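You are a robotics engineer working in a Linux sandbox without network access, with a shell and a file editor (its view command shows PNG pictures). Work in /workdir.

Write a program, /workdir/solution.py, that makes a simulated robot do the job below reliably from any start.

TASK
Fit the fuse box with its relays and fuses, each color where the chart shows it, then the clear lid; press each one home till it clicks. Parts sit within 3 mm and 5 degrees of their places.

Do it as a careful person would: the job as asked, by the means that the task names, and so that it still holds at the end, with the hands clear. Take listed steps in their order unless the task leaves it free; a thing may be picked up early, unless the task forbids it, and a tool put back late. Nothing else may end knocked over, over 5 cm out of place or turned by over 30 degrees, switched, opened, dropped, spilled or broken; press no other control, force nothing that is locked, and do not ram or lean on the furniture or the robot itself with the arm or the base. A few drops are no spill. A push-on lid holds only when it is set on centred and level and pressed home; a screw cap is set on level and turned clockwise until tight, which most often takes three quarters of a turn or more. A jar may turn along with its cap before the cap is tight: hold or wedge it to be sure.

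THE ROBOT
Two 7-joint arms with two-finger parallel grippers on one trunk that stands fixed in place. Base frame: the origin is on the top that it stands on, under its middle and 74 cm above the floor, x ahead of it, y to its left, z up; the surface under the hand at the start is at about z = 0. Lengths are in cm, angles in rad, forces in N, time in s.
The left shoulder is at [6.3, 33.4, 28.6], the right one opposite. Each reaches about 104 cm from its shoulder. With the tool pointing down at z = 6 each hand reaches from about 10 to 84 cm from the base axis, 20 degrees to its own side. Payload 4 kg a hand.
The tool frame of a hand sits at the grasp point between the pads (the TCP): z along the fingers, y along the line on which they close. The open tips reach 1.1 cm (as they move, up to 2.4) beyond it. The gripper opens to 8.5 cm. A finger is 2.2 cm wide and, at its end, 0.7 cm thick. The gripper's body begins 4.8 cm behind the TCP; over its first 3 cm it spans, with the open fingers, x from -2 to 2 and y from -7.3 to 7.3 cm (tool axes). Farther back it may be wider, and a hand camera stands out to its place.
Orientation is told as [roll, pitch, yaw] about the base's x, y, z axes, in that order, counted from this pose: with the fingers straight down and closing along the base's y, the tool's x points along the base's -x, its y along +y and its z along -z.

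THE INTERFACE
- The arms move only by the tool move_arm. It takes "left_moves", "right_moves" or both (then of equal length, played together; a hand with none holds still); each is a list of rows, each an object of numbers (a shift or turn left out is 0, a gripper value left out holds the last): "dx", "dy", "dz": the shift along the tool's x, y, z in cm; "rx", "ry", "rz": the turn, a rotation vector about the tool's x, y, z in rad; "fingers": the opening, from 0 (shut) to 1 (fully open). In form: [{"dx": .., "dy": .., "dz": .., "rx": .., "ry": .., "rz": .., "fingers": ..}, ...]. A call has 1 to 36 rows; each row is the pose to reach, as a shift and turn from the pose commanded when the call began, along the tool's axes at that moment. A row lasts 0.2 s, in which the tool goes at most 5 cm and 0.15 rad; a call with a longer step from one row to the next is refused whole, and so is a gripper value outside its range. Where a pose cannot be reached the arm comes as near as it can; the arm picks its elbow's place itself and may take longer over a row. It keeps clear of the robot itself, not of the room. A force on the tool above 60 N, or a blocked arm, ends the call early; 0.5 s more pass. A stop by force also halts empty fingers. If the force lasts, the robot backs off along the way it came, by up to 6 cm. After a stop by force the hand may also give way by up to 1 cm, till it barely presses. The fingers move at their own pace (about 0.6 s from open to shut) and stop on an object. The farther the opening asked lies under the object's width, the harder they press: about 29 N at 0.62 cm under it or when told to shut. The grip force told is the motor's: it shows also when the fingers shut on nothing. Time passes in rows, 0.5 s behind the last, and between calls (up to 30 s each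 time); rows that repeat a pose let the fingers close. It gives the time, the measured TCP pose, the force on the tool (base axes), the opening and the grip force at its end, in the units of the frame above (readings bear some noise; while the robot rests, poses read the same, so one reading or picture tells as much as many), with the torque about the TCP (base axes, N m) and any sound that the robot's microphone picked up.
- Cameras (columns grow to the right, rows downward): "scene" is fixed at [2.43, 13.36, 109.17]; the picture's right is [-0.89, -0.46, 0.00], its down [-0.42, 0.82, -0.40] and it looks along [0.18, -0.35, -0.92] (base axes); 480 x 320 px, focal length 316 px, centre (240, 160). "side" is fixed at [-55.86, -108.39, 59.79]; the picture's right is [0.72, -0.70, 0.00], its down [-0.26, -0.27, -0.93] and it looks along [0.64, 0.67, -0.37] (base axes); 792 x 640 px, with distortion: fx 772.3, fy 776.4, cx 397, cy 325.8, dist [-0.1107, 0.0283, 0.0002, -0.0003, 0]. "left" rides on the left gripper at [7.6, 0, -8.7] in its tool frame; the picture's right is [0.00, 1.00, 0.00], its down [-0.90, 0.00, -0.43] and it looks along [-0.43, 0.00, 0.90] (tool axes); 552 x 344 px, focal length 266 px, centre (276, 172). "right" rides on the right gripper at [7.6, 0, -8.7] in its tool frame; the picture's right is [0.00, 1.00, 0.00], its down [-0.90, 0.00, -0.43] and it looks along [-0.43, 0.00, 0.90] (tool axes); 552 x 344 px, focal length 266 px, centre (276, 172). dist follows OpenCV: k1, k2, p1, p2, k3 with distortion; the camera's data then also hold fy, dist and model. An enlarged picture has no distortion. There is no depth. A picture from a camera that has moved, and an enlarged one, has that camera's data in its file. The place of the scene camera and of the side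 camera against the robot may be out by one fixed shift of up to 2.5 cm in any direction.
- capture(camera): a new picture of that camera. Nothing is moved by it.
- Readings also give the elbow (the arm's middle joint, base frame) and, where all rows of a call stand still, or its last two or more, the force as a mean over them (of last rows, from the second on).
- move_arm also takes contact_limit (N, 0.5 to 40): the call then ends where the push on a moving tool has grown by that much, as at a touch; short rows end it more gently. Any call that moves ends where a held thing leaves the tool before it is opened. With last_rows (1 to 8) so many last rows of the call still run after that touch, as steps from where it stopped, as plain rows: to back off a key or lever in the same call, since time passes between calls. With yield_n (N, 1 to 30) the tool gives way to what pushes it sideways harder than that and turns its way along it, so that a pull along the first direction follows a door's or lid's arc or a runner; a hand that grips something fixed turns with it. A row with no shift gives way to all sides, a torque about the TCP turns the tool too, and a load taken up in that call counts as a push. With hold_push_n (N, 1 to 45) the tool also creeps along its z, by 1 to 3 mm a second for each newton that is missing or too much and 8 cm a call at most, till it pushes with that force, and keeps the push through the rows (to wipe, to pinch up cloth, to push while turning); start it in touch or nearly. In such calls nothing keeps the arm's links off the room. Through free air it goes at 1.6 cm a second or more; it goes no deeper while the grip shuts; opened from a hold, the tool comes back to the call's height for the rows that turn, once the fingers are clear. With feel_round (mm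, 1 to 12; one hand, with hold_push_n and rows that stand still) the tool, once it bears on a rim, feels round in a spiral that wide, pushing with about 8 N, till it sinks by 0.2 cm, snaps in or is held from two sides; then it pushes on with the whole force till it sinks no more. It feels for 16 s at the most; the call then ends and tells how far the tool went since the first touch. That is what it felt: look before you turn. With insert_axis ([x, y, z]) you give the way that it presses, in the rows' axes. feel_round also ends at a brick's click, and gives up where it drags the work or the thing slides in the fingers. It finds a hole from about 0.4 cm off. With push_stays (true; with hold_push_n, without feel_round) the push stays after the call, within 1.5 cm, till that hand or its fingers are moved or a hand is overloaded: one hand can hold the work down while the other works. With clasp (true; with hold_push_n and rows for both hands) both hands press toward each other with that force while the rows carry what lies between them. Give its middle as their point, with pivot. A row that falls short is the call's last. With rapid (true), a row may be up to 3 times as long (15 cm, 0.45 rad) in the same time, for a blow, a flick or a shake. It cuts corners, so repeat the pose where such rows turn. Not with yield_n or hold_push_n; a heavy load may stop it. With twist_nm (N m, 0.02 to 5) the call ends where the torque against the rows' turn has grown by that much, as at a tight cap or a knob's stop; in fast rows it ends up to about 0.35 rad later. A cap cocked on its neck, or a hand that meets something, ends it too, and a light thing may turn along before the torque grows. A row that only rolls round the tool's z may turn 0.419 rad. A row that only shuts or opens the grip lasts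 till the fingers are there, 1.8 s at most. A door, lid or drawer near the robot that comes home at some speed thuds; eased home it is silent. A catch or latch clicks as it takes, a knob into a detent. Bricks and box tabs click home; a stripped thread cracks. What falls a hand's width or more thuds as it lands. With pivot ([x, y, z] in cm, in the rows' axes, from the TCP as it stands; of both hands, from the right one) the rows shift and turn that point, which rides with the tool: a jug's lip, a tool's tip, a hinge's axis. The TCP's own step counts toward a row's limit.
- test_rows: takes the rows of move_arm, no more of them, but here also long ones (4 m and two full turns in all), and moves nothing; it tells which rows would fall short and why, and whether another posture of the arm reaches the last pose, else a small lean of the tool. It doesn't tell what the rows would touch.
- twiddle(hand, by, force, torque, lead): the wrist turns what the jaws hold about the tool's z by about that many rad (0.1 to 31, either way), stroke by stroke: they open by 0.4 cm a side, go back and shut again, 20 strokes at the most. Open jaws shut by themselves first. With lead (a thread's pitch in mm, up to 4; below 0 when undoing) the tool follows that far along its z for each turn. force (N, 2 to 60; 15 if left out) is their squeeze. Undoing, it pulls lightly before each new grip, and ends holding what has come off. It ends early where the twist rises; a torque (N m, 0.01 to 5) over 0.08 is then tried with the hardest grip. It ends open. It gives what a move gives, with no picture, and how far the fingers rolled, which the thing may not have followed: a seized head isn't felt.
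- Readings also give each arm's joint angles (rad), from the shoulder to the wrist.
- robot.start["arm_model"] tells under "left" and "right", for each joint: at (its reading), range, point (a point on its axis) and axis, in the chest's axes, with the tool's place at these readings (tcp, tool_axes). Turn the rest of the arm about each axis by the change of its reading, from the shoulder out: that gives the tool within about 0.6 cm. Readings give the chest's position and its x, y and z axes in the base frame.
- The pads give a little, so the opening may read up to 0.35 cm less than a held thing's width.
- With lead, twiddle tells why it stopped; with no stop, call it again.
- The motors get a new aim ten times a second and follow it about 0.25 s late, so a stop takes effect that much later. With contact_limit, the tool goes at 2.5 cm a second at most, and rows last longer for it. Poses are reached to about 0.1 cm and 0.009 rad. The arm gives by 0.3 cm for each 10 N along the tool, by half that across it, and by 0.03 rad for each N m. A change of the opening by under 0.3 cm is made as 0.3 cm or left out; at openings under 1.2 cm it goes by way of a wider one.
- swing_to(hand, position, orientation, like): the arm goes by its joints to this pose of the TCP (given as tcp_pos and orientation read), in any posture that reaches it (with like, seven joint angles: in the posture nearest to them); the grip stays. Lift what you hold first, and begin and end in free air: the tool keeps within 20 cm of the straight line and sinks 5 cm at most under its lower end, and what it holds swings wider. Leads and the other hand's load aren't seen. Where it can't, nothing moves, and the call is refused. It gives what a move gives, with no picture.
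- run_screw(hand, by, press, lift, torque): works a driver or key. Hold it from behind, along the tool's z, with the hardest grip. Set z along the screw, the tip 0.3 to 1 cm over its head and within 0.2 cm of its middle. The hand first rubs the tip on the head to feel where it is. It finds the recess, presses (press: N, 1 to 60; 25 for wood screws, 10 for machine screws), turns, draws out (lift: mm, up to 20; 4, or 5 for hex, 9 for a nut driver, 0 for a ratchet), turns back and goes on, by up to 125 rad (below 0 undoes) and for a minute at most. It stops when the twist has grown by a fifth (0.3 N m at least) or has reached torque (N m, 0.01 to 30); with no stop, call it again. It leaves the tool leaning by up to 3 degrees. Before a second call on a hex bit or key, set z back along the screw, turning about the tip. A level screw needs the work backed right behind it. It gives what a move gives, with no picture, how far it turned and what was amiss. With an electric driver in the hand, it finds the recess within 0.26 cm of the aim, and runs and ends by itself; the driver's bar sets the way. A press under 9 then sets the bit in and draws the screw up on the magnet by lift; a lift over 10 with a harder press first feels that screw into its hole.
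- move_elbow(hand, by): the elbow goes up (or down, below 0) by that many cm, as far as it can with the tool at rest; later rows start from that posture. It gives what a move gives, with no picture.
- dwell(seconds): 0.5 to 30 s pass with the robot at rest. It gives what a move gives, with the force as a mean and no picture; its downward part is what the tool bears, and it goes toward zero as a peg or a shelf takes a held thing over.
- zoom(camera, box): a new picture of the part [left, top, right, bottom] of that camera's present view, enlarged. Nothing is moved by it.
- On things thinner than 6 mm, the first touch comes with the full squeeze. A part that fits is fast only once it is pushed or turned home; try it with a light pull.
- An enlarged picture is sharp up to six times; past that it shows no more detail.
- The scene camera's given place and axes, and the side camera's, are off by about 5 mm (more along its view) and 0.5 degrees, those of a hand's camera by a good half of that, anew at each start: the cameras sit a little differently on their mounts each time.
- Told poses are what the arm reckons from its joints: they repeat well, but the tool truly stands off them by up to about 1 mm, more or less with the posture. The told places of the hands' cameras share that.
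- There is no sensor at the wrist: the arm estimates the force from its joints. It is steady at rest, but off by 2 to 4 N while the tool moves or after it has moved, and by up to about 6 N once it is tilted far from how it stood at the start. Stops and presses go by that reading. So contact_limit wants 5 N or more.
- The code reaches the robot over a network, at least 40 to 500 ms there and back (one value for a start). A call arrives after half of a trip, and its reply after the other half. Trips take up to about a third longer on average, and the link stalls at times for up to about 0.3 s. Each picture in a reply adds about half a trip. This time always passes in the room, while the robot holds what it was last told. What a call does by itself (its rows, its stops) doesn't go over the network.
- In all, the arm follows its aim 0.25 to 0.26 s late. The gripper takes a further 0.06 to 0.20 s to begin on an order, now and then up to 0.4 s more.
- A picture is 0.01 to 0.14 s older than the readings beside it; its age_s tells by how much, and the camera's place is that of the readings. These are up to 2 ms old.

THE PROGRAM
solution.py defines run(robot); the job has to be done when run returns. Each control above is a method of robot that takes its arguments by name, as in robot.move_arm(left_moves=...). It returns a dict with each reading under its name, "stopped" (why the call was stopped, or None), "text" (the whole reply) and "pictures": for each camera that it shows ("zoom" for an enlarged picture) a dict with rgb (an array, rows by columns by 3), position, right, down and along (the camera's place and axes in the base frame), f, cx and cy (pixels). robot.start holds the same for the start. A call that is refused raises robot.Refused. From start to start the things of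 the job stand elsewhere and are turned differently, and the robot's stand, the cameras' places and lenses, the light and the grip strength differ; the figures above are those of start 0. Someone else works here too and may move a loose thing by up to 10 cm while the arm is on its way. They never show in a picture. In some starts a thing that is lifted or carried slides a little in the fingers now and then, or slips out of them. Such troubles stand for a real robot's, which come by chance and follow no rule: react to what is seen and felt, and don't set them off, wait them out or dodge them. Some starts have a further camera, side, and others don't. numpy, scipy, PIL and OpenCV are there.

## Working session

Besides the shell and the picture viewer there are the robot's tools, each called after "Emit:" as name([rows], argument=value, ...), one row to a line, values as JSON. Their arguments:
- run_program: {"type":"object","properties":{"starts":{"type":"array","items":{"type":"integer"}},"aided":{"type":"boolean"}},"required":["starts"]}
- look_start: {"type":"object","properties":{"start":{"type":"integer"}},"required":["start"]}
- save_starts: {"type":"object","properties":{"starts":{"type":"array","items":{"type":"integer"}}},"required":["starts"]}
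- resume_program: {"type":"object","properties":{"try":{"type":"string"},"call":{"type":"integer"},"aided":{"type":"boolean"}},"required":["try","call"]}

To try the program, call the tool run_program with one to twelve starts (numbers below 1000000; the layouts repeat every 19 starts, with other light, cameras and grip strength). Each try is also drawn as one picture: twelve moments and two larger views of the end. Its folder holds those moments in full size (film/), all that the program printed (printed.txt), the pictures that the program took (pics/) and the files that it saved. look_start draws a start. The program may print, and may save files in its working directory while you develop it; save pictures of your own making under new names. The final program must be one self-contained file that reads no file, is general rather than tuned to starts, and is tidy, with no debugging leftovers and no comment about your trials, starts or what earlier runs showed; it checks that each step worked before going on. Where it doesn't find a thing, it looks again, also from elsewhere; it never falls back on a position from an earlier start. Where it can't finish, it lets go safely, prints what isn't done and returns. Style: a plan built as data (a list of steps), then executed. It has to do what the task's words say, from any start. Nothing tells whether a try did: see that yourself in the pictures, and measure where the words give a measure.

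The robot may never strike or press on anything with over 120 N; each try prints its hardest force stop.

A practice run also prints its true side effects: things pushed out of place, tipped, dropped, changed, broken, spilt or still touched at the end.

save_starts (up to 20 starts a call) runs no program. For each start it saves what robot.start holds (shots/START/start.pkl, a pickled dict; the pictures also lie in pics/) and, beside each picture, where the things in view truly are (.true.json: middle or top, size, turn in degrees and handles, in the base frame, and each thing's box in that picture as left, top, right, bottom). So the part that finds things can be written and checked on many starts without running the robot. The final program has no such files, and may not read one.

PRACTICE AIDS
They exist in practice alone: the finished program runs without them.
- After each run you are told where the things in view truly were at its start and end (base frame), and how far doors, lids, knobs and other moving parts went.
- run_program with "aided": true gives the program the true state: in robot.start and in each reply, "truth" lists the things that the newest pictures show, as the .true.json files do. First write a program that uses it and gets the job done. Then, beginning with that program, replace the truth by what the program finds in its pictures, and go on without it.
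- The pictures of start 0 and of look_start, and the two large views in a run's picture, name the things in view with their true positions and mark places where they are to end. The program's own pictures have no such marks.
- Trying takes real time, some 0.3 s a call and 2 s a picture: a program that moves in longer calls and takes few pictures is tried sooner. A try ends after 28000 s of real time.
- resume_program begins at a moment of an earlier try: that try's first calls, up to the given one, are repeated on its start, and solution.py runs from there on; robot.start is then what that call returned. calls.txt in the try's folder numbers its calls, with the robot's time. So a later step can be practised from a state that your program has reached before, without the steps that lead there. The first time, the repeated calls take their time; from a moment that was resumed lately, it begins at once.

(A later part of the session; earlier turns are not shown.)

```bash
cd /workdir && ls && wc -l src/*.py && cat src/a_head.py src/b_arm.py
```

```text
dev
ld.py
m.py
mk
mont.py
ov.py
ov.txt
pics
pk.py
runs
shots
solution.py
src
start0
t1.py
t10.py
t11.py
t2.py
t3.py
t4.py
t5.py
t6.py
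t7.py
t8.py
t9.py
u.py
  111 src/a_head.py
  235 src/b_arm.py
  225 src/c_see.py
   98 src/d_rig.py
  154 src/e_place.py
   97 src/f_survey.py
  920 total
"""Fit a fuse box with its relays and fuses as its chart shows, then close it with its lid.

The parts lie on their sides.  Each is taken with a slanted hand, stood upright on the
bench, taken again from above, set into its socket and pressed home.  Lengths are in cm,
angles in rad, forces in N; a pose is a 4 x 4 matrix in the base frame.
"""
import heapq
import itertools
from collections import Counter, namedtuple
from dataclasses import dataclass

import cv2
import numpy as np
from scipy.optimize import least_squares
from scipy.spatial.transform import Rotation

HANDS = ("left", "right")
UP = np.array([0.0, 0.0, 1.0])

# A part's frame lies in the middle of its body, x along its wide side, z toward its printed top.
# half: half sizes of the body; pins: their length below it; seat: height of the middle when home.
Kind = namedtuple("Kind", "name half pins seat")
DECK = 4.0
FUSE = Kind("fuse", (0.85, 0.7, 1.45), 0.0, DECK + 0.25)
RELAY = Kind("relay", (1.5, 1.2, 1.275), 1.05, DECK + 1.275)
LID = Kind("lid", (3.2, 0.6, 0.85), 4.1, 8.0)
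LID_HALF = (10.8, 7.8)
KIND_OF = {"red": FUSE, "pink": FUSE, "yellow": FUSE, "green": FUSE, "blue": FUSE,
           "orange": RELAY, "gray": RELAY, "white": RELAY, "black": LID}

# The box's frame lies on the bench under its middle, x along the rows, y toward the relays.
Socket = namedtuple("Socket", "kind x y")
SOCKETS = ([Socket(RELAY, 4.8 * i - 7.2, 4.7) for i in range(4)]
           + [Socket(FUSE, 3.6 * i - 7.2, y) for y in (0.0, -4.4) for i in range(5)])
BOX_HALF = (10.6, 7.6)
OUTLINE = (3.24, 2.68)
LABEL_DROP = {RELAY: 2.0, FUSE: 1.45}
LABEL_HEIGHT = 0.63

# The chart's face, and the drawing of the box on it.
CHART_HALF = (21.0, 15.0)
CHART_ROWS = {4.7: 7.95, 0.0: 0.7, -4.4: -6.3}
CHART_SCALE = 1.8


class Trouble(Exception):
    """A step did not go as meant; the job looks again and goes on from what it then sees."""


# ---------------------------------------------------------------------------- poses

def pose(rotation=np.eye(3), position=(0.0, 0.0, 0.0)):
    result = np.eye(4)
    result[:3, :3], result[:3, 3] = rotation, position
    return result


def shift(x=0.0, y=0.0, z=0.0):
    return pose(position=(x, y, z))


def turn(axis, angle):
    i, j = {"x": (1, 2), "y": (2, 0), "z": (0, 1)}[axis]
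    result = np.eye(4)
    result[i, i] = result[j, j] = np.cos(angle)
    result[j, i], result[i, j] = np.sin(angle), -np.sin(angle)
    return result


def planar(x, y, yaw, z=0.0):
    return shift(x, y, z) @ turn("z", yaw)


def nudge(six):
    """The pose of a shift and a rotation vector."""
    return pose(Rotation.from_rotvec(six[3:]).as_matrix(), six[:3])


def difference(start, end):
    """The shift and rotation vector that lead from one pose to another, in the first one's axes."""
    step = np.linalg.inv(start) @ end
    return np.concatenate([step[:3, 3], Rotation.from_matrix(step[:3, :3]).as_rotvec()])


def carry(frame, points):
    return np.asarray(points, float) @ frame[:3, :3].T + frame[:3, 3]


def corners(half):
    return np.array(list(itertools.product((-1, 1), repeat=3))) * half


def heading(frame):
    return np.arctan2(frame[1, 0], frame[0, 0])


def apart(first, second):
    """The distance over the bench between two poses."""
    return np.linalg.norm(first[:2, 3] - second[:2, 3])


def wrap(angle):
    return (angle + np.pi) % (2 * np.pi) - np.pi


def unit(vectors):
    return vectors / np.linalg.norm(vectors, axis=-1, keepdims=True)


DOWN = turn("y", np.pi)
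CHART_FACE = shift(0, -9.75, 0.6) @ turn("x", np.pi / 3) @ shift(y=CHART_HALF[1])
# ---------------------------------------------------------------------------- arms and free space

PAD_HALF = 1.1
CAMERA = shift(7.65, 0, -8.67) @ turn("y", -0.4436) @ turn("z", np.pi / 2)


def finger_reach(opening):
    """How far the finger tips stand out beyond the TCP."""
    return np.interp(opening, (1.7, 3.0, 4.3, 6.5, 8.5), (2.38, 2.33, 2.17, 1.76, 1.07))


def hand_balls(opening):
    """Balls (x, y, z, radius) that cover wrist, cameras and gripper, in the tool frame."""
    tip, side = finger_reach(opening), opening / 2
    balls = [(0, 0, -26, 5.4), (0, 0, -21, 5.0), (0, 0, -16, 4.9), (0, 0, -11.5, 4.7),
             (0, 0, -7.5, 3.2), (8.4, 0, -10, 2.6), (5.5, 0, -11, 1.6), (-4.7, 0, -9.8, 2.8),
             (6, 0, -15.7, 2.8)]
    for sign in (-1, 1):
        balls += [(5.7, 3 * sign, -15.7, 2.8), (0, 4.2 * sign, -7, 2.6),
                  (0, (side / 2 + 3.4) * sign, tip / 2 - 5.4, 2.3),
                  (0, (side + 1.2) * sign, tip - 4.6, 1.6)]
        balls += [(x, (side + 0.37) * sign, tip - back, 0.42)
                  for x in (-0.7, 0.7) for back in (0.42, 1.4, 2.5)]
    return np.array(balls, float)


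def finger_hulls(opening):
    """Corner points of the pads and the links behind them, as the hand camera has them in view."""
    tip, side = finger_reach(opening), opening / 2
    pad = corners((1.2, 0.45, 2.0)) + (0, side + 0.4, tip - 1.9)
    link = np.vstack([corners((1.6, 1.3, 1.0)) + (0, side + 1.25, tip - 4.4),
                      corners((2.1, 2.0, 1.0)) + (0, side / 2 + 3.4, -5.5)])
    return [points * (1, sign, 1) for points in (pad, link) for sign in (-1, 1)]


def spin(axis, angles):
    """Rotation matrices about one axis."""
    skew = np.cross(np.eye(3), axis)
    angles = angles[:, None, None]
    return np.eye(3) + np.sin(angles) * skew + (1 - np.cos(angles)) * (skew @ skew)


class Arm:
    """The kinematics of one arm; every method works on a batch of postures or poses."""

    MARGIN = 0.1

    def __init__(self, model, chest):
        self.home = np.array(model["at"])
        self.low, self.high = np.array(model["range"]).T
        self.points = carry(chest, model["point"])
        self.axes = unit(np.array(model["axis"]) @ chest[:3, :3].T)
        axes = Rotation.from_matrix(np.array(model["tool_axes"]).T).as_matrix()
        self.tool = chest @ pose(axes, model["tcp"])
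        tool, points, axes = (part[0] for part in self.forward(np.zeros(7)))
        self.signs = np.sign(axes.sum(1))
        self.straight = tool[:3, :3]
        self.shoulder = np.append(points[0, :2], points[1, 2])
        self.lengths = np.diff([points[1, 2], points[3, 2], points[5, 2], tool[2, 3]])

    def forward(self, joints):
        """Tool poses, and the points and axes of the joints."""
        moved = np.atleast_2d(joints) - self.home
        frame = np.tile(np.eye(4), (len(moved), 1, 1))
        points, axes = np.empty((2, len(moved), 7, 3))
        for j in range(7):
            rotation = frame[:, :3, :3]
            points[:, j] = rotation @ self.points[j] + frame[:, :3, 3]
            axes[:, j] = rotation @ self.axes[j]
            frame[:, :3, :3] = rotation @ spin(self.axes[j], moved[:, j])
            frame[:, :3, 3] = points[:, j] - frame[:, :3, :3] @ self.points[j]
        return frame @ self.tool, points, axes

    def follow(self, targets, joints, rounds=5):
        """The postures nearest the given ones that reach the targets, and whether they do."""
        joints = np.array(np.atleast_2d(joints))
        for _ in range(rounds):
            tool, points, axes = self.forward(joints)
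            slip = targets[..., :3, :3] @ tool[:, :3, :3].transpose(0, 2, 1)
            miss = np.hstack([(targets[..., :3, 3] - tool[:, :3, 3]) / 30,
                              Rotation.from_matrix(slip).as_rotvec()])
            lever = np.cross(axes, tool[:, None, :3, 3] - points) / 30
            slope = np.concatenate([lever, axes], 2)
            damped = slope.transpose(0, 2, 1) @ slope + 2e-4 * np.eye(6)
            step = (slope @ np.linalg.solve(damped, miss[..., None]))[..., 0]
            joints += step / np.maximum(1, np.abs(step).max(1, keepdims=True) / 0.4)
        inside = ((joints > self.low + self.MARGIN) & (joints < self.high - self.MARGIN)).all(1)
        return joints, inside & (joints[:, 3] > 0.25) & (np.linalg.norm(miss, axis=1) < 2e-3)

    def postures(self, targets, swivels=(0.0, -0.45, 0.45, -0.9, 0.9)):
        """Postures that reach the targets: the target's index, the joints, and how strained."""
        upper, fore, hand = self.lengths
        span = targets[:, :3, 3] - hand * targets[:, :3, 2] - self.shoulder
        length = np.linalg.norm(span, axis=1)
        near = np.flatnonzero((length < upper + fore - 0.5) & (length > 25))
        index, swivel = np.repeat(near, len(swivels)), np.tile(swivels, len(near))
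        if not len(index):
            return index, np.empty((0, 7)), swivel
        span, length = span[index], length[index, None]
        side = unit(np.cross(UP, span))
        lifted = (np.cos(swivel)[:, None] * np.cross(unit(span), side)
                  + np.sin(swivel)[:, None] * side)
        along = (upper ** 2 + length ** 2 - fore ** 2) / (2 * length)
        elbow = along * unit(span) + np.sqrt(upper ** 2 - along ** 2) * lifted
        ahead = np.where((elbow[:, :2] * span[:, :2]).sum(1) < 0, -1, 1)
        angles, rotation = [], np.eye(3)
        for link, sign in ((elbow, ahead), (span - elbow, 1), (targets[index, :3, 2], 1)):
            x, y, z = (unit(link)[:, None] @ rotation)[:, 0].T
            angles += [np.arctan2(sign * y, sign * x), sign * np.arccos(np.clip(z, -1, 1))]
            rotation = rotation @ spin(UP, angles[-2]) @ spin((0, 1, 0), angles[-1])
        rest = rotation.transpose(0, 2, 1) @ targets[index, :3, :3] @ self.straight.T
        angles.append(np.arctan2(rest[:, 1, 0], rest[:, 0, 0]))
        joints = np.stack(angles, 1) * self.signs
        likely = ((joints > self.low) & (joints < self.high)).all(1)
        index, swivel, joints = index[likely], swivel[likely], joints[likely]
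        if not len(index):
            return index, joints, swivel
        joints, reached = self.follow(targets[index], joints)
        room = np.minimum(joints - self.low, self.high - joints)
        strain = np.abs(swivel) + 4 * np.maximum(0, 0.45 - room).sum(1)
        return index[reached], joints[reached], strain[reached]

    def rods(self, joints):
        """Column, upper arm, forearm, hand and camera as (start, end, radius)."""
        tool, points, _ = (part[0] for part in self.forward(joints))
        return [(self.shoulder * (1, 1, 0), self.shoulder, 5.2), (points[1], points[3], 6.5),
                (points[3], points[5], 6.0), (points[5], carry(tool, (0, 0, -4)), 7.0),
                (carry(tool, (5, 0, -16)), carry(tool, (7, 0, -10)), 5.0)]

    def balls(self, joints, tool_balls):
        """Centres and radii of balls that cover the links (the first nine) and the hand."""
        tool, points, _ = self.forward(joints)
        share = np.array([0.3, 0.55, 0.8, 1.0, 0.2, 0.4, 0.6, 0.8, 1.0])[:, None]
        start, end = points[:, [1] * 4 + [3] * 5], points[:, [3] * 4 + [5] * 5]
        hand = tool_balls[:, :3] @ tool[:, :3, :3].transpose(0, 2, 1) + tool[:, None, :3, 3]
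        radii = np.append([7, 7, 7.5, 8.5, 7, 6.5, 6.5, 6.5, 7], tool_balls[:, 3])
        return np.concatenate([start + share * (end - start), hand], 1), radii


def block_distance(points, block):
    frame, half = block
    beyond = np.abs((points - frame[:3, 3]) @ frame[:3, :3]) - half
    return np.linalg.norm(np.maximum(beyond, 0), axis=-1) + np.minimum(beyond.max(-1), 0)


def rod_distance(points, start, end, radius):
    line = end - start
    share = np.clip(((points - start) * line).sum(-1) / (line * line).sum(-1), 0, 1)
    return np.linalg.norm(points - start - share[..., None] * line, axis=-1) - radius


# What stands fixed on the robot's own footing: the camera mast and the arms' sockets.
MAST_RODS = [(np.array([0, 0, -1.0]), np.array([0, 0, 2.0]), 5.2),
             (np.array([0, 0, 2.0]), np.array([0, 0, 7.0]), 4.0),
             (np.array([0, 0, 11.0]), np.array([-22, 0, 91.0]), 2.6)]
MAST_BLOCKS = [(shift(-2.2, 0, 10), (9.6, 2.8, 1.4)), (shift(-8.4, 0, 10.5), (3.4, 3.4, 2.0))]


class Space:
    """The free space of one arm with its opening and load, while all else stands still."""

    def __init__(self, arm, rods, blocks, low_blocks, tool_balls):
        self.arm, self.rods, self.blocks, self.low_blocks = arm, rods, blocks, low_blocks
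        self.tool_balls = tool_balls

    def clearance(self, joints):
        """The least distance between the arm and anything else, up to 4 cm, for each posture."""
        centres, radii = self.arm.balls(joints, self.tool_balls)
        gap = centres[..., 2] - radii + 0.4
        for rod in self.rods:
            gap = np.minimum(gap, rod_distance(centres, *rod) - radii)
        for frame, half in self.blocks + self.low_blocks:
            extent = np.abs(frame[:3, :3]) @ half + 4
            near = (np.abs(centres - frame[:3, 3]) < extent + radii[:, None]).all(-1)
            if any(frame is low for low, _ in self.low_blocks):
                near[:, :8] = False
            distance = block_distance(centres[near], (frame, half)) - radii[near.nonzero()[1]]
            gap[near] = np.minimum(gap[near], distance)
        shoulder = self.arm.shoulder
        column = rod_distance(centres[:, 8:], shoulder * (1, 1, 0), shoulder, 5.4)
        upper = rod_distance(centres[:, 8:], shoulder, centres[:, 3:4], 5.6)
        gap[:, 8:] = np.minimum(gap[:, 8:], np.minimum(column, upper) - radii[8:])
        return np.minimum(gap.min(1), 4)

    def stroke(self, joints, path):
        """Follow straight lines through the poses of path (batch, stop): joints, least clearance."""
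        worst = self.clearance(joints)
        for target in path.transpose(1, 0, 2, 3):
            joints, reached = self.arm.follow(target, joints, 4)
            worst = np.minimum(worst, np.where(reached, self.clearance(joints), -np.inf))
        return joints, worst

    def route(self, start, goal, rng):
        """Postures between which the joints can move straight from start to goal, or None."""
        ends = np.array([start, goal])
        slack = np.maximum(0, 2.0 - self.clearance(ends)) + 0.05

        def free(i, j):
            count = int(np.abs(nodes[i] - nodes[j]) @ (40, 40, 30, 30, 18, 18, 7)) + 3
            line = np.linspace(nodes[i], nodes[j], count)
            away = np.abs(line[:, None] - ends).max(2)
            needed = 2.0 - (slack * np.clip(1.5 - 3 * away, 0, 1)).max(1)
            return (self.clearance(line) >= needed).all()

        nodes, tools = ends, self.arm.forward(ends)[0]
        for rise in (5, 12, 22, 32):
            raised, reached = self.arm.follow(shift(z=rise) @ tools, ends, 8)
            nodes = np.vstack([nodes, raised[reached]])
        known = {}
        for count in (0, 30, 80):
            mix = rng.random((count, 1))
            extra = start + mix * (goal - start) + rng.normal(0, 0.4, (count, 7))
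            extra[:, 1] -= 0.25
            extra = np.clip(extra, self.arm.low + 0.15, self.arm.high - 0.15)
            if count:
                nodes = np.vstack([nodes, extra[self.clearance(extra) > 2.5]])
            queue, done = [(0.0, 0.0, [0])], set()
            while queue:
                _, cost, way = heapq.heappop(queue)
                last, edge = way[-1], tuple(way[-2:])
                if last in done:
                    continue
                if len(way) > 1:
                    if edge not in known:
                        known[edge] = free(*edge)
                    if not known[edge]:
                        continue
                if last == 1:
                    return nodes[way[1:]]
                done.add(last)
                for n in set(range(len(nodes))) - done:
                    further = cost + 0.3 + np.linalg.norm(nodes[n] - nodes[last])
                    guess = further + np.linalg.norm(nodes[n] - goal)
                    heapq.heappush(queue, (guess, further, way + [n]))
        return None
```

```bash
cd /workdir && cat src/c_see.py src/d_rig.py
```

```text
# ---------------------------------------------------------------------------- pictures

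# Tints are (log red/green, log blue/green) against the bench, which is each picture's gray card.
WOOD = np.array([0.11, -0.22])
HUES = {"red": -4, "pink": 23, "blue": 146, "green": -145, "yellow": -83, "orange": -54}


class Picture:
    """One picture, with its camera's corrected pose and its colours against the bench."""

    def __init__(self, shot, fix, bench=None):
        self.rgb = np.ascontiguousarray(shot["rgb"], np.uint8)
        axes = np.array([shot["right"], shot["down"], shot["along"]]).T
        self.told = pose(Rotation.from_matrix(axes).as_matrix(), shot["position"])
        self.frame = self.told @ fix
        self.focal, self.centre = shot["f"], np.array([shot["cx"], shot["cy"]]) - 0.5
        self.shape = self.rgb.shape[:2]
        self.hidden = np.zeros(self.shape, bool)
        logs = np.log(cv2.GaussianBlur(self.rgb.astype(np.float32), (0, 0), 0.8) + 1)
        tint = np.dstack([logs[..., 0] - logs[..., 1], logs[..., 2] - logs[..., 1]])
        self.bench = bench or (WOOD, np.log(130))
        before_robot = self.cover(spread(35, 30, 5) + (40, 0, 0))
        usable = (logs[..., 1] > 4.1) & (before_robot | (before_robot.mean() < 0.12))
        for width in (0.16, 0.09, 0.06):
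            woody = usable & (np.linalg.norm(tint - self.bench[0], axis=2) < width)
            if woody.mean() > 0.03:
                self.bench = np.median(tint[woody], 0), np.median(logs[..., 1][woody])
        self.tint, self.light = tint - self.bench[0], logs[..., 1] - self.bench[1]
        self.off_wood = np.linalg.norm(self.tint, axis=2)
        self.vivid = np.linalg.norm(self.tint + WOOD, axis=2)
        self.hue = np.degrees(np.arctan2(self.tint[..., 1] + WOOD[1], self.tint[..., 0] + WOOD[0]))
        self.wood = (self.off_wood < 0.11) & (self.light > -1.0)

    def project(self, points):
        """Pixels of points; those behind the camera land far outside."""
        local = (np.asarray(points, float) - self.frame[:3, 3]) @ self.frame[:3, :3]
        return self.centre + self.focal * local[..., :2] / np.maximum(local[..., 2:], 1e-3)

    def scale(self, point):
        """Pixels for each cm at a point."""
        return self.focal / max((point - self.frame[:3, 3]) @ self.frame[:3, 2], 1e-3)

    def onto(self, pixels, height, frame=None):
        """Where the sight lines of pixels meet a level plane."""
        frame = self.frame if frame is None else frame
        flat = (np.asarray(pixels, float) - self.centre) / self.focal
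        sight = flat @ frame[:3, :2].T + frame[:3, 2]
        return frame[:3, 3] + sight * (height - frame[2, 3]) / np.minimum(sight[..., 2:], -1e-3)

    def sample(self, image, points):
        """The values of an image at points; zero outside the picture."""
        column, row = np.moveaxis(np.rint(np.clip(self.project(points), -9, 9999)).astype(int), -1, 0)
        inside = (column >= 0) & (column < self.shape[1]) & (row >= 0) & (row < self.shape[0])
        return image[row * inside, column * inside] * inside

    def flatten(self, image, plane, half, scale):
        """An image as seen square on to a plane, with the plane's y along the rows."""
        x, y = np.meshgrid(*(np.arange(-round(h * scale), round(h * scale) + 1) / scale for h in half))
        pixels = self.project(carry(plane, np.dstack([x, y, 0 * x]))).astype(np.float32)
        return cv2.remap(image, pixels[..., 0], pixels[..., 1], cv2.INTER_LINEAR)

    def cover(self, points):
        """The pixels that the convex hull of points covers."""
        mask = np.zeros(self.shape, np.uint8)
        ahead = (points - self.frame[:3, 3]) @ self.frame[:3, 2] > 0.5
        if ahead.sum() > 2:
            pixels = np.clip(self.project(points[ahead]), -9999, 9999)
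            cv2.fillConvexPoly(mask, cv2.convexHull(np.rint(pixels).astype(np.int32)), 1)
        return mask > 0

    def cover_blocks(self, blocks, margin=0.0):
        mask = np.zeros(self.shape, bool)
        for frame, half in blocks:
            mask |= self.cover(carry(frame, corners(np.add(half, margin))))
        return mask

    def cover_rods(self, rods):
        mask = np.zeros(self.shape, np.uint8)
        for start, end, radius in rods:
            for point in np.linspace(start, end, int(np.linalg.norm(end - start) / radius * 2) + 2):
                size = radius * self.scale(point)
                if size < self.focal:
                    pixel = np.clip(self.project(point), -9999, 9999)
                    cv2.circle(mask, tuple(int(v) for v in pixel), int(size), 1, -1)
        return mask > 0


def spread(half_x, half_y, step, z=0.0):
    """Points over a rectangle."""
    x, y = np.meshgrid(*(np.linspace(-h, h, round(2 * h / step) + 1) for h in (half_x, half_y)))
    return np.column_stack([x.ravel(), y.ravel(), np.full(x.size, z)])


def rim(half_x, half_y, step, z=0.0):
    """Points round a rectangle."""
    points = spread(half_x, half_y, step, z)
    return points[(np.abs(points[:, :2]) > np.array([half_x, half_y]) - 1e-6).any(1)]


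def search(picture, model, middle, reach, swing):
    """Slide a model, a list of (points, mask they should lie on), over the bench near a pose.

    Gives the best pose and its score: 1 if all fits, 0 if nothing is seen.
    """
    votes = [np.where(picture.hidden, 0, np.where(mask, 1.0, -1.0)) for _, mask in model]
    best, step, yaw_step = (*middle[:2, 3], heading(middle)), min(1.6, reach / 3), min(0.1, swing / 2)
    while True:
        blur = np.clip(0.35 * step * picture.scale(np.array([*best[:2], 0])), 0.7, 6)
        maps = [cv2.GaussianBlur(image, (0, 0), blur) for image in votes]
        places = spread(reach, reach, step) + (*best[:2], 0)
        yaws = best[2] + np.linspace(-swing, swing, round(2 * swing / yaw_step) + 1)
        scores = np.array([np.mean([picture.sample(image, places[:, None] + carry(turn("z", yaw), points)).mean(1)
                                    for (points, _), image in zip(model, maps)], 0) for yaw in yaws])
        i, j = np.unravel_index(scores.argmax(), scores.shape)
        best = (*places[j, :2], yaws[i])
        if step < 0.2:
            return planar(*best), scores[i, j]
        reach, swing, step, yaw_step = 2 * step, 2 * yaw_step, step / 2, yaw_step / 2


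def find_box(picture, middle, reach):
    """The box as a dark slab on wood; which long side is its front stays open."""
    dark = (picture.light < -0.4) & (picture.vivid < 0.2)
    plain = picture.vivid < 0.15
    model = [(rim(BOX_HALF[0] - 0.8, BOX_HALF[1] - 0.6, 2.5, DECK), dark),
             (spread(7, 4.5, 3.5, DECK), plain | dark),
             (rim(BOX_HALF[0] + 1, BOX_HALF[1] + 1, 2.5, DECK), ~dark),
             (rim(BOX_HALF[0] + 4.5, BOX_HALF[1] + 4.5, 4, DECK), picture.wood)]
    return search(picture, model, middle, reach, np.pi / 2)


def chart_field(socket):
    """Points in a socket's coloured field on the chart, in the chart's frame."""
    half = (2.5, 1.75) if socket.kind is RELAY else (1.95, 1.45)
    return carry(CHART_FACE @ shift(socket.x * CHART_SCALE, CHART_ROWS[socket.y]), rim(*half, 0.9))


def find_chart(picture, middle, reach, swing):
    """The chart as vivid fields on a dark panel within a pale margin."""
    dark = (picture.light < -0.4) & (picture.vivid < 0.35)
    pale = (picture.light > -0.35) & (picture.vivid < 0.33)
    fields = np.vstack([chart_field(s)[::4] for s in SOCKETS if s.kind is FUSE])
    gaps = [(x, y, 0) for x in (-17.8, -16.5, -9.75, -3.25, 3.25, 9.75, 16.5, 17.8) for y in (-6.3, 0.7)]
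    gaps += [(x, y, 0) for x in (-17.8, -8.6, 0, 8.6, 17.8) for y in (8, 10.5)]
    margin = np.vstack([rim(20, 11.9, 4) + (0, 0.1, 0), spread(18, 0, 4) + (0, -14, 0)])
    model = [(fields, picture.vivid > 0.35), (carry(CHART_FACE, gaps), dark),
             (carry(CHART_FACE, margin), pale)]
    return search(picture, model, middle, reach, swing)


def hue_name(hue):
    return min(HUES, key=lambda name: abs(wrap(np.radians(hue - HUES[name]))))


def read_chart(picture, chart):
    """The colour that the chart shows for each socket; None where a field is not in view."""
    def median(image, points):
        return np.median(picture.sample(image, carry(chart, points)))

    margin = carry(CHART_FACE, rim(20, 14, 1))
    margin = margin[picture.sample(~picture.hidden & (picture.vivid < 0.33), carry(chart, margin))]
    colours = []
    for socket in SOCKETS:
        field = chart_field(socket)
        field = field[picture.sample(~picture.hidden, carry(chart, field))]
        if len(field) < 8 or len(margin) < 20:
            colours.append(None)
            continue
        tint = [median(picture.tint[..., i], field) - median(picture.tint[..., i], margin) for i in (0, 1)]
        light = median(picture.light, field) - median(picture.light, margin)
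        if np.hypot(*tint) > 0.25:
            colour = hue_name(np.degrees(np.arctan2(tint[1], tint[0])))
        else:
            colour = "white" if light > -0.22 else "gray" if light > -0.85 else None
        colours.append(colour if KIND_OF.get(colour) is socket.kind else None)
    return colours


# The white print on the deck: a word under each socket and a frame round each relay's.
MARKS = np.array([(s.x - 0.02, s.y - LABEL_DROP[s.kind]) for s in SOCKETS]
                 + [(s.x, s.y) for s in SOCKETS if s.kind is RELAY])


def find_marks(picture, box, slack):
    """The marks seen within slack of their places: index in MARKS -> (pixel, width)."""
    scale, half, deck = 50, np.array([10.6, 7.6]), box @ shift(z=DECK)
    flat = picture.flatten(picture.rgb.min(2).astype(np.float32), deck, half, scale)
    ground = cv2.morphologyEx(flat, cv2.MORPH_OPEN, np.ones((21, 21)))
    ink = flat - ground
    white = (ink > 0.45 * cv2.dilate(ink, np.ones((31, 31)))) & (ink > 0.45 * ground + 12)
    joined = cv2.morphologyEx(np.uint8(white), cv2.MORPH_CLOSE, np.ones((1, 17)))
    marks = {}
    for left, top, width, height, _ in cv2.connectedComponentsWithStats(joined)[2][1:]:
        size = np.array([width, height]) / scale
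        middle = (np.array([left, top]) - 0.5) / scale + size / 2 - half
        index = int(np.linalg.norm(MARKS - middle, axis=1).argmin())
        if index < len(SOCKETS):
            fits = abs(size[1] - LABEL_HEIGHT - 0.02) < 0.06 + slack / 6 and 1.4 < size[0] < 3.15
        else:
            fits = (np.abs(size - OUTLINE - 0.08) < 0.08 + slack / 6).all()
        if fits and np.linalg.norm(MARKS[index] - middle) < slack:
            marks[index] = picture.project(carry(deck, (*middle, 0))), size[0]
    return marks


def fit_box(views, box, fix, box_doubt, camera_doubt):
    """The box's pose and the camera's fix that best explain (picture, marks) views.

    The doubts tell how far each may be off now.  Gives both, and the miss of each mark.
    """
    doubt = np.array([box_doubt] * 2 + [box_doubt / 15] + [camera_doubt] * 3 + [min(camera_doubt / 60, 0.008)] * 3)

    def unpack(values):
        return box @ planar(*(values * doubt)[:3]), fix @ nudge((values * doubt)[3:])

    def misses(values):
        new_box, new_fix = unpack(values)
        return np.vstack([picture.onto([pixel for pixel, _ in marks.values()], DECK, picture.told @ new_fix)[:, :2]
                          - carry(new_box, np.pad(MARKS[list(marks)], ((0, 0), (0, 1))))[:, :2]
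                          for picture, marks in views if marks])

    values = np.zeros(9)
    for loss in ("linear", "soft_l1", "cauchy"):
        values = least_squares(lambda v: np.append(misses(v) / 0.04, v / 2), values, loss=loss).x
    return (*unpack(values), np.linalg.norm(misses(values), axis=1))
# ---------------------------------------------------------------------------- the robot's controls

FULL_OPENING = 8.5


class Rig:
    """The robot's controls in terms of poses, with its last readings and its cameras' fixes."""

    def __init__(self, robot):
        self.robot, self.readings = robot, robot.start
        chest = pose(np.array(robot.start["chest axes"]).T, robot.start["chest position"])
        self.arms = {hand: Arm(robot.start["arm_model"][hand], chest) for hand in HANDS}
        self.aim = {hand: self.tool(hand) for hand in HANDS}
        self.fix = {camera: np.eye(4) for camera in (*HANDS, "scene")}
        self.bench = {}
        self.clicked = False

    def tool(self, hand):
        rotation = Rotation.from_euler("xyz", self.readings[hand + "_orientation"]).as_matrix()
        return pose(rotation, self.readings[hand + "_tcp_pos"]) @ DOWN

    def joints(self, hand):
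        return np.array(self.readings[hand + "_joint angles"])

    def opening(self, hand):
        return self.readings[hand + "_width"]

    def call(self, control, **arguments):
        try:
            reply = getattr(self.robot, control)(**arguments)
        except self.robot.Refused as refusal:
            raise Trouble(f"{control} was refused: {refusal}") from None
        if "left_tcp_pos" in reply:
            self.readings = reply
        self.clicked |= "click" in reply["text"].lower()
        return reply

    def shoot(self, camera, point=None, radius=None, wide=None):
        """A picture: the whole view, or enlarged to a radius round a point of the wide picture."""
        if point is None:
            shot = self.call("capture", camera=camera)["pictures"][camera]
        else:
            size = np.array(wide.shape[::-1], float)
            half = size / 2 * np.clip(2 * radius * wide.scale(point) / size[1], 1 / 6, 1)
            middle = np.clip(wide.project(point), half, size - half)
            box = [float(v) for v in np.append(middle - half, middle + half)]
            shot = self.call("zoom", camera=camera, box=box)["pictures"]["zoom"]
        picture = Picture(shot, self.fix[camera], self.bench.get(camera))
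        self.bench[camera] = picture.bench
        return picture

    def swing(self, hand, joints):
        """Go straight by the joints, in pieces that keep the tool near a straight line."""
        line = np.linspace(self.joints(hand), joints, 13)
        tools = self.arms[hand].forward(line)[0]
        path = tools[:, :3, 3]
        stray = np.linalg.norm(path - np.linspace(path[0], path[-1], len(path)), axis=1).max()
        if stray > 12 or path[:, 2].min() < min(path[0, 2], path[-1, 2]) - 3:
            self.swing(hand, line[6])
            self.swing(hand, joints)
            return
        orientation = Rotation.from_matrix((tools[-1] @ DOWN)[:3, :3]).as_euler("xyz")
        reply = self.call("swing_to", hand=hand, position=path[-1].tolist(),
                          orientation=orientation.tolist(), like=line[-1].tolist())
        self.aim[hand] = tools[-1]
        self.check(hand, reply)

    def glide(self, hand, path, step=2.0, opening=None, **feel):
        """Go along straight lines through the poses of path; tells whether a touch ended it."""
        rows, start, last = [], self.aim[hand], np.zeros(6)
        for target in path:
            move = difference(start, target)
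            count = max(np.linalg.norm(move[:3] - last[:3]) / step, np.linalg.norm(move[3:] - last[3:]) / 0.1)
            rows += list(np.linspace(last, move, int(count) + 2)[1:])
            last = move
        if len(rows) > 36:
            return self.glide(hand, path, step * 1.2, opening, **feel)
        rows = [dict(zip(("dx", "dy", "dz", "rx", "ry", "rz"), map(float, row))) for row in rows]
        if opening is not None:
            rows = [dict(row, fingers=float(np.clip(opening / FULL_OPENING, 0, 1))) for row in rows]
        reply = self.call("move_arm", **{hand + "_moves": rows}, **feel)
        self.aim[hand] = path[-1]
        if feel and "force on the tool changed" in (reply["stopped"] or ""):
            self.aim[hand] = self.tool(hand)
            return True
        self.check(hand, reply)
        return False

    def check(self, hand, reply):
        miss = difference(self.aim[hand], self.tool(hand))
        if reply["stopped"] or np.linalg.norm(miss[:3]) > 0.5 or np.linalg.norm(miss[3:]) > 0.03:
            self.aim[hand] = self.tool(hand)
            raise Trouble(f"the {hand} hand did not get there: {reply['stopped'] or 'it fell short'}")

    def grip(self, hand, opening):
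        """Move the fingers alone; gives the opening at which they stand."""
        self.call("move_arm", **{hand + "_moves": [{"fingers": float(np.clip(opening / FULL_OPENING, 0, 1))}] * 2})
        return self.opening(hand)
```

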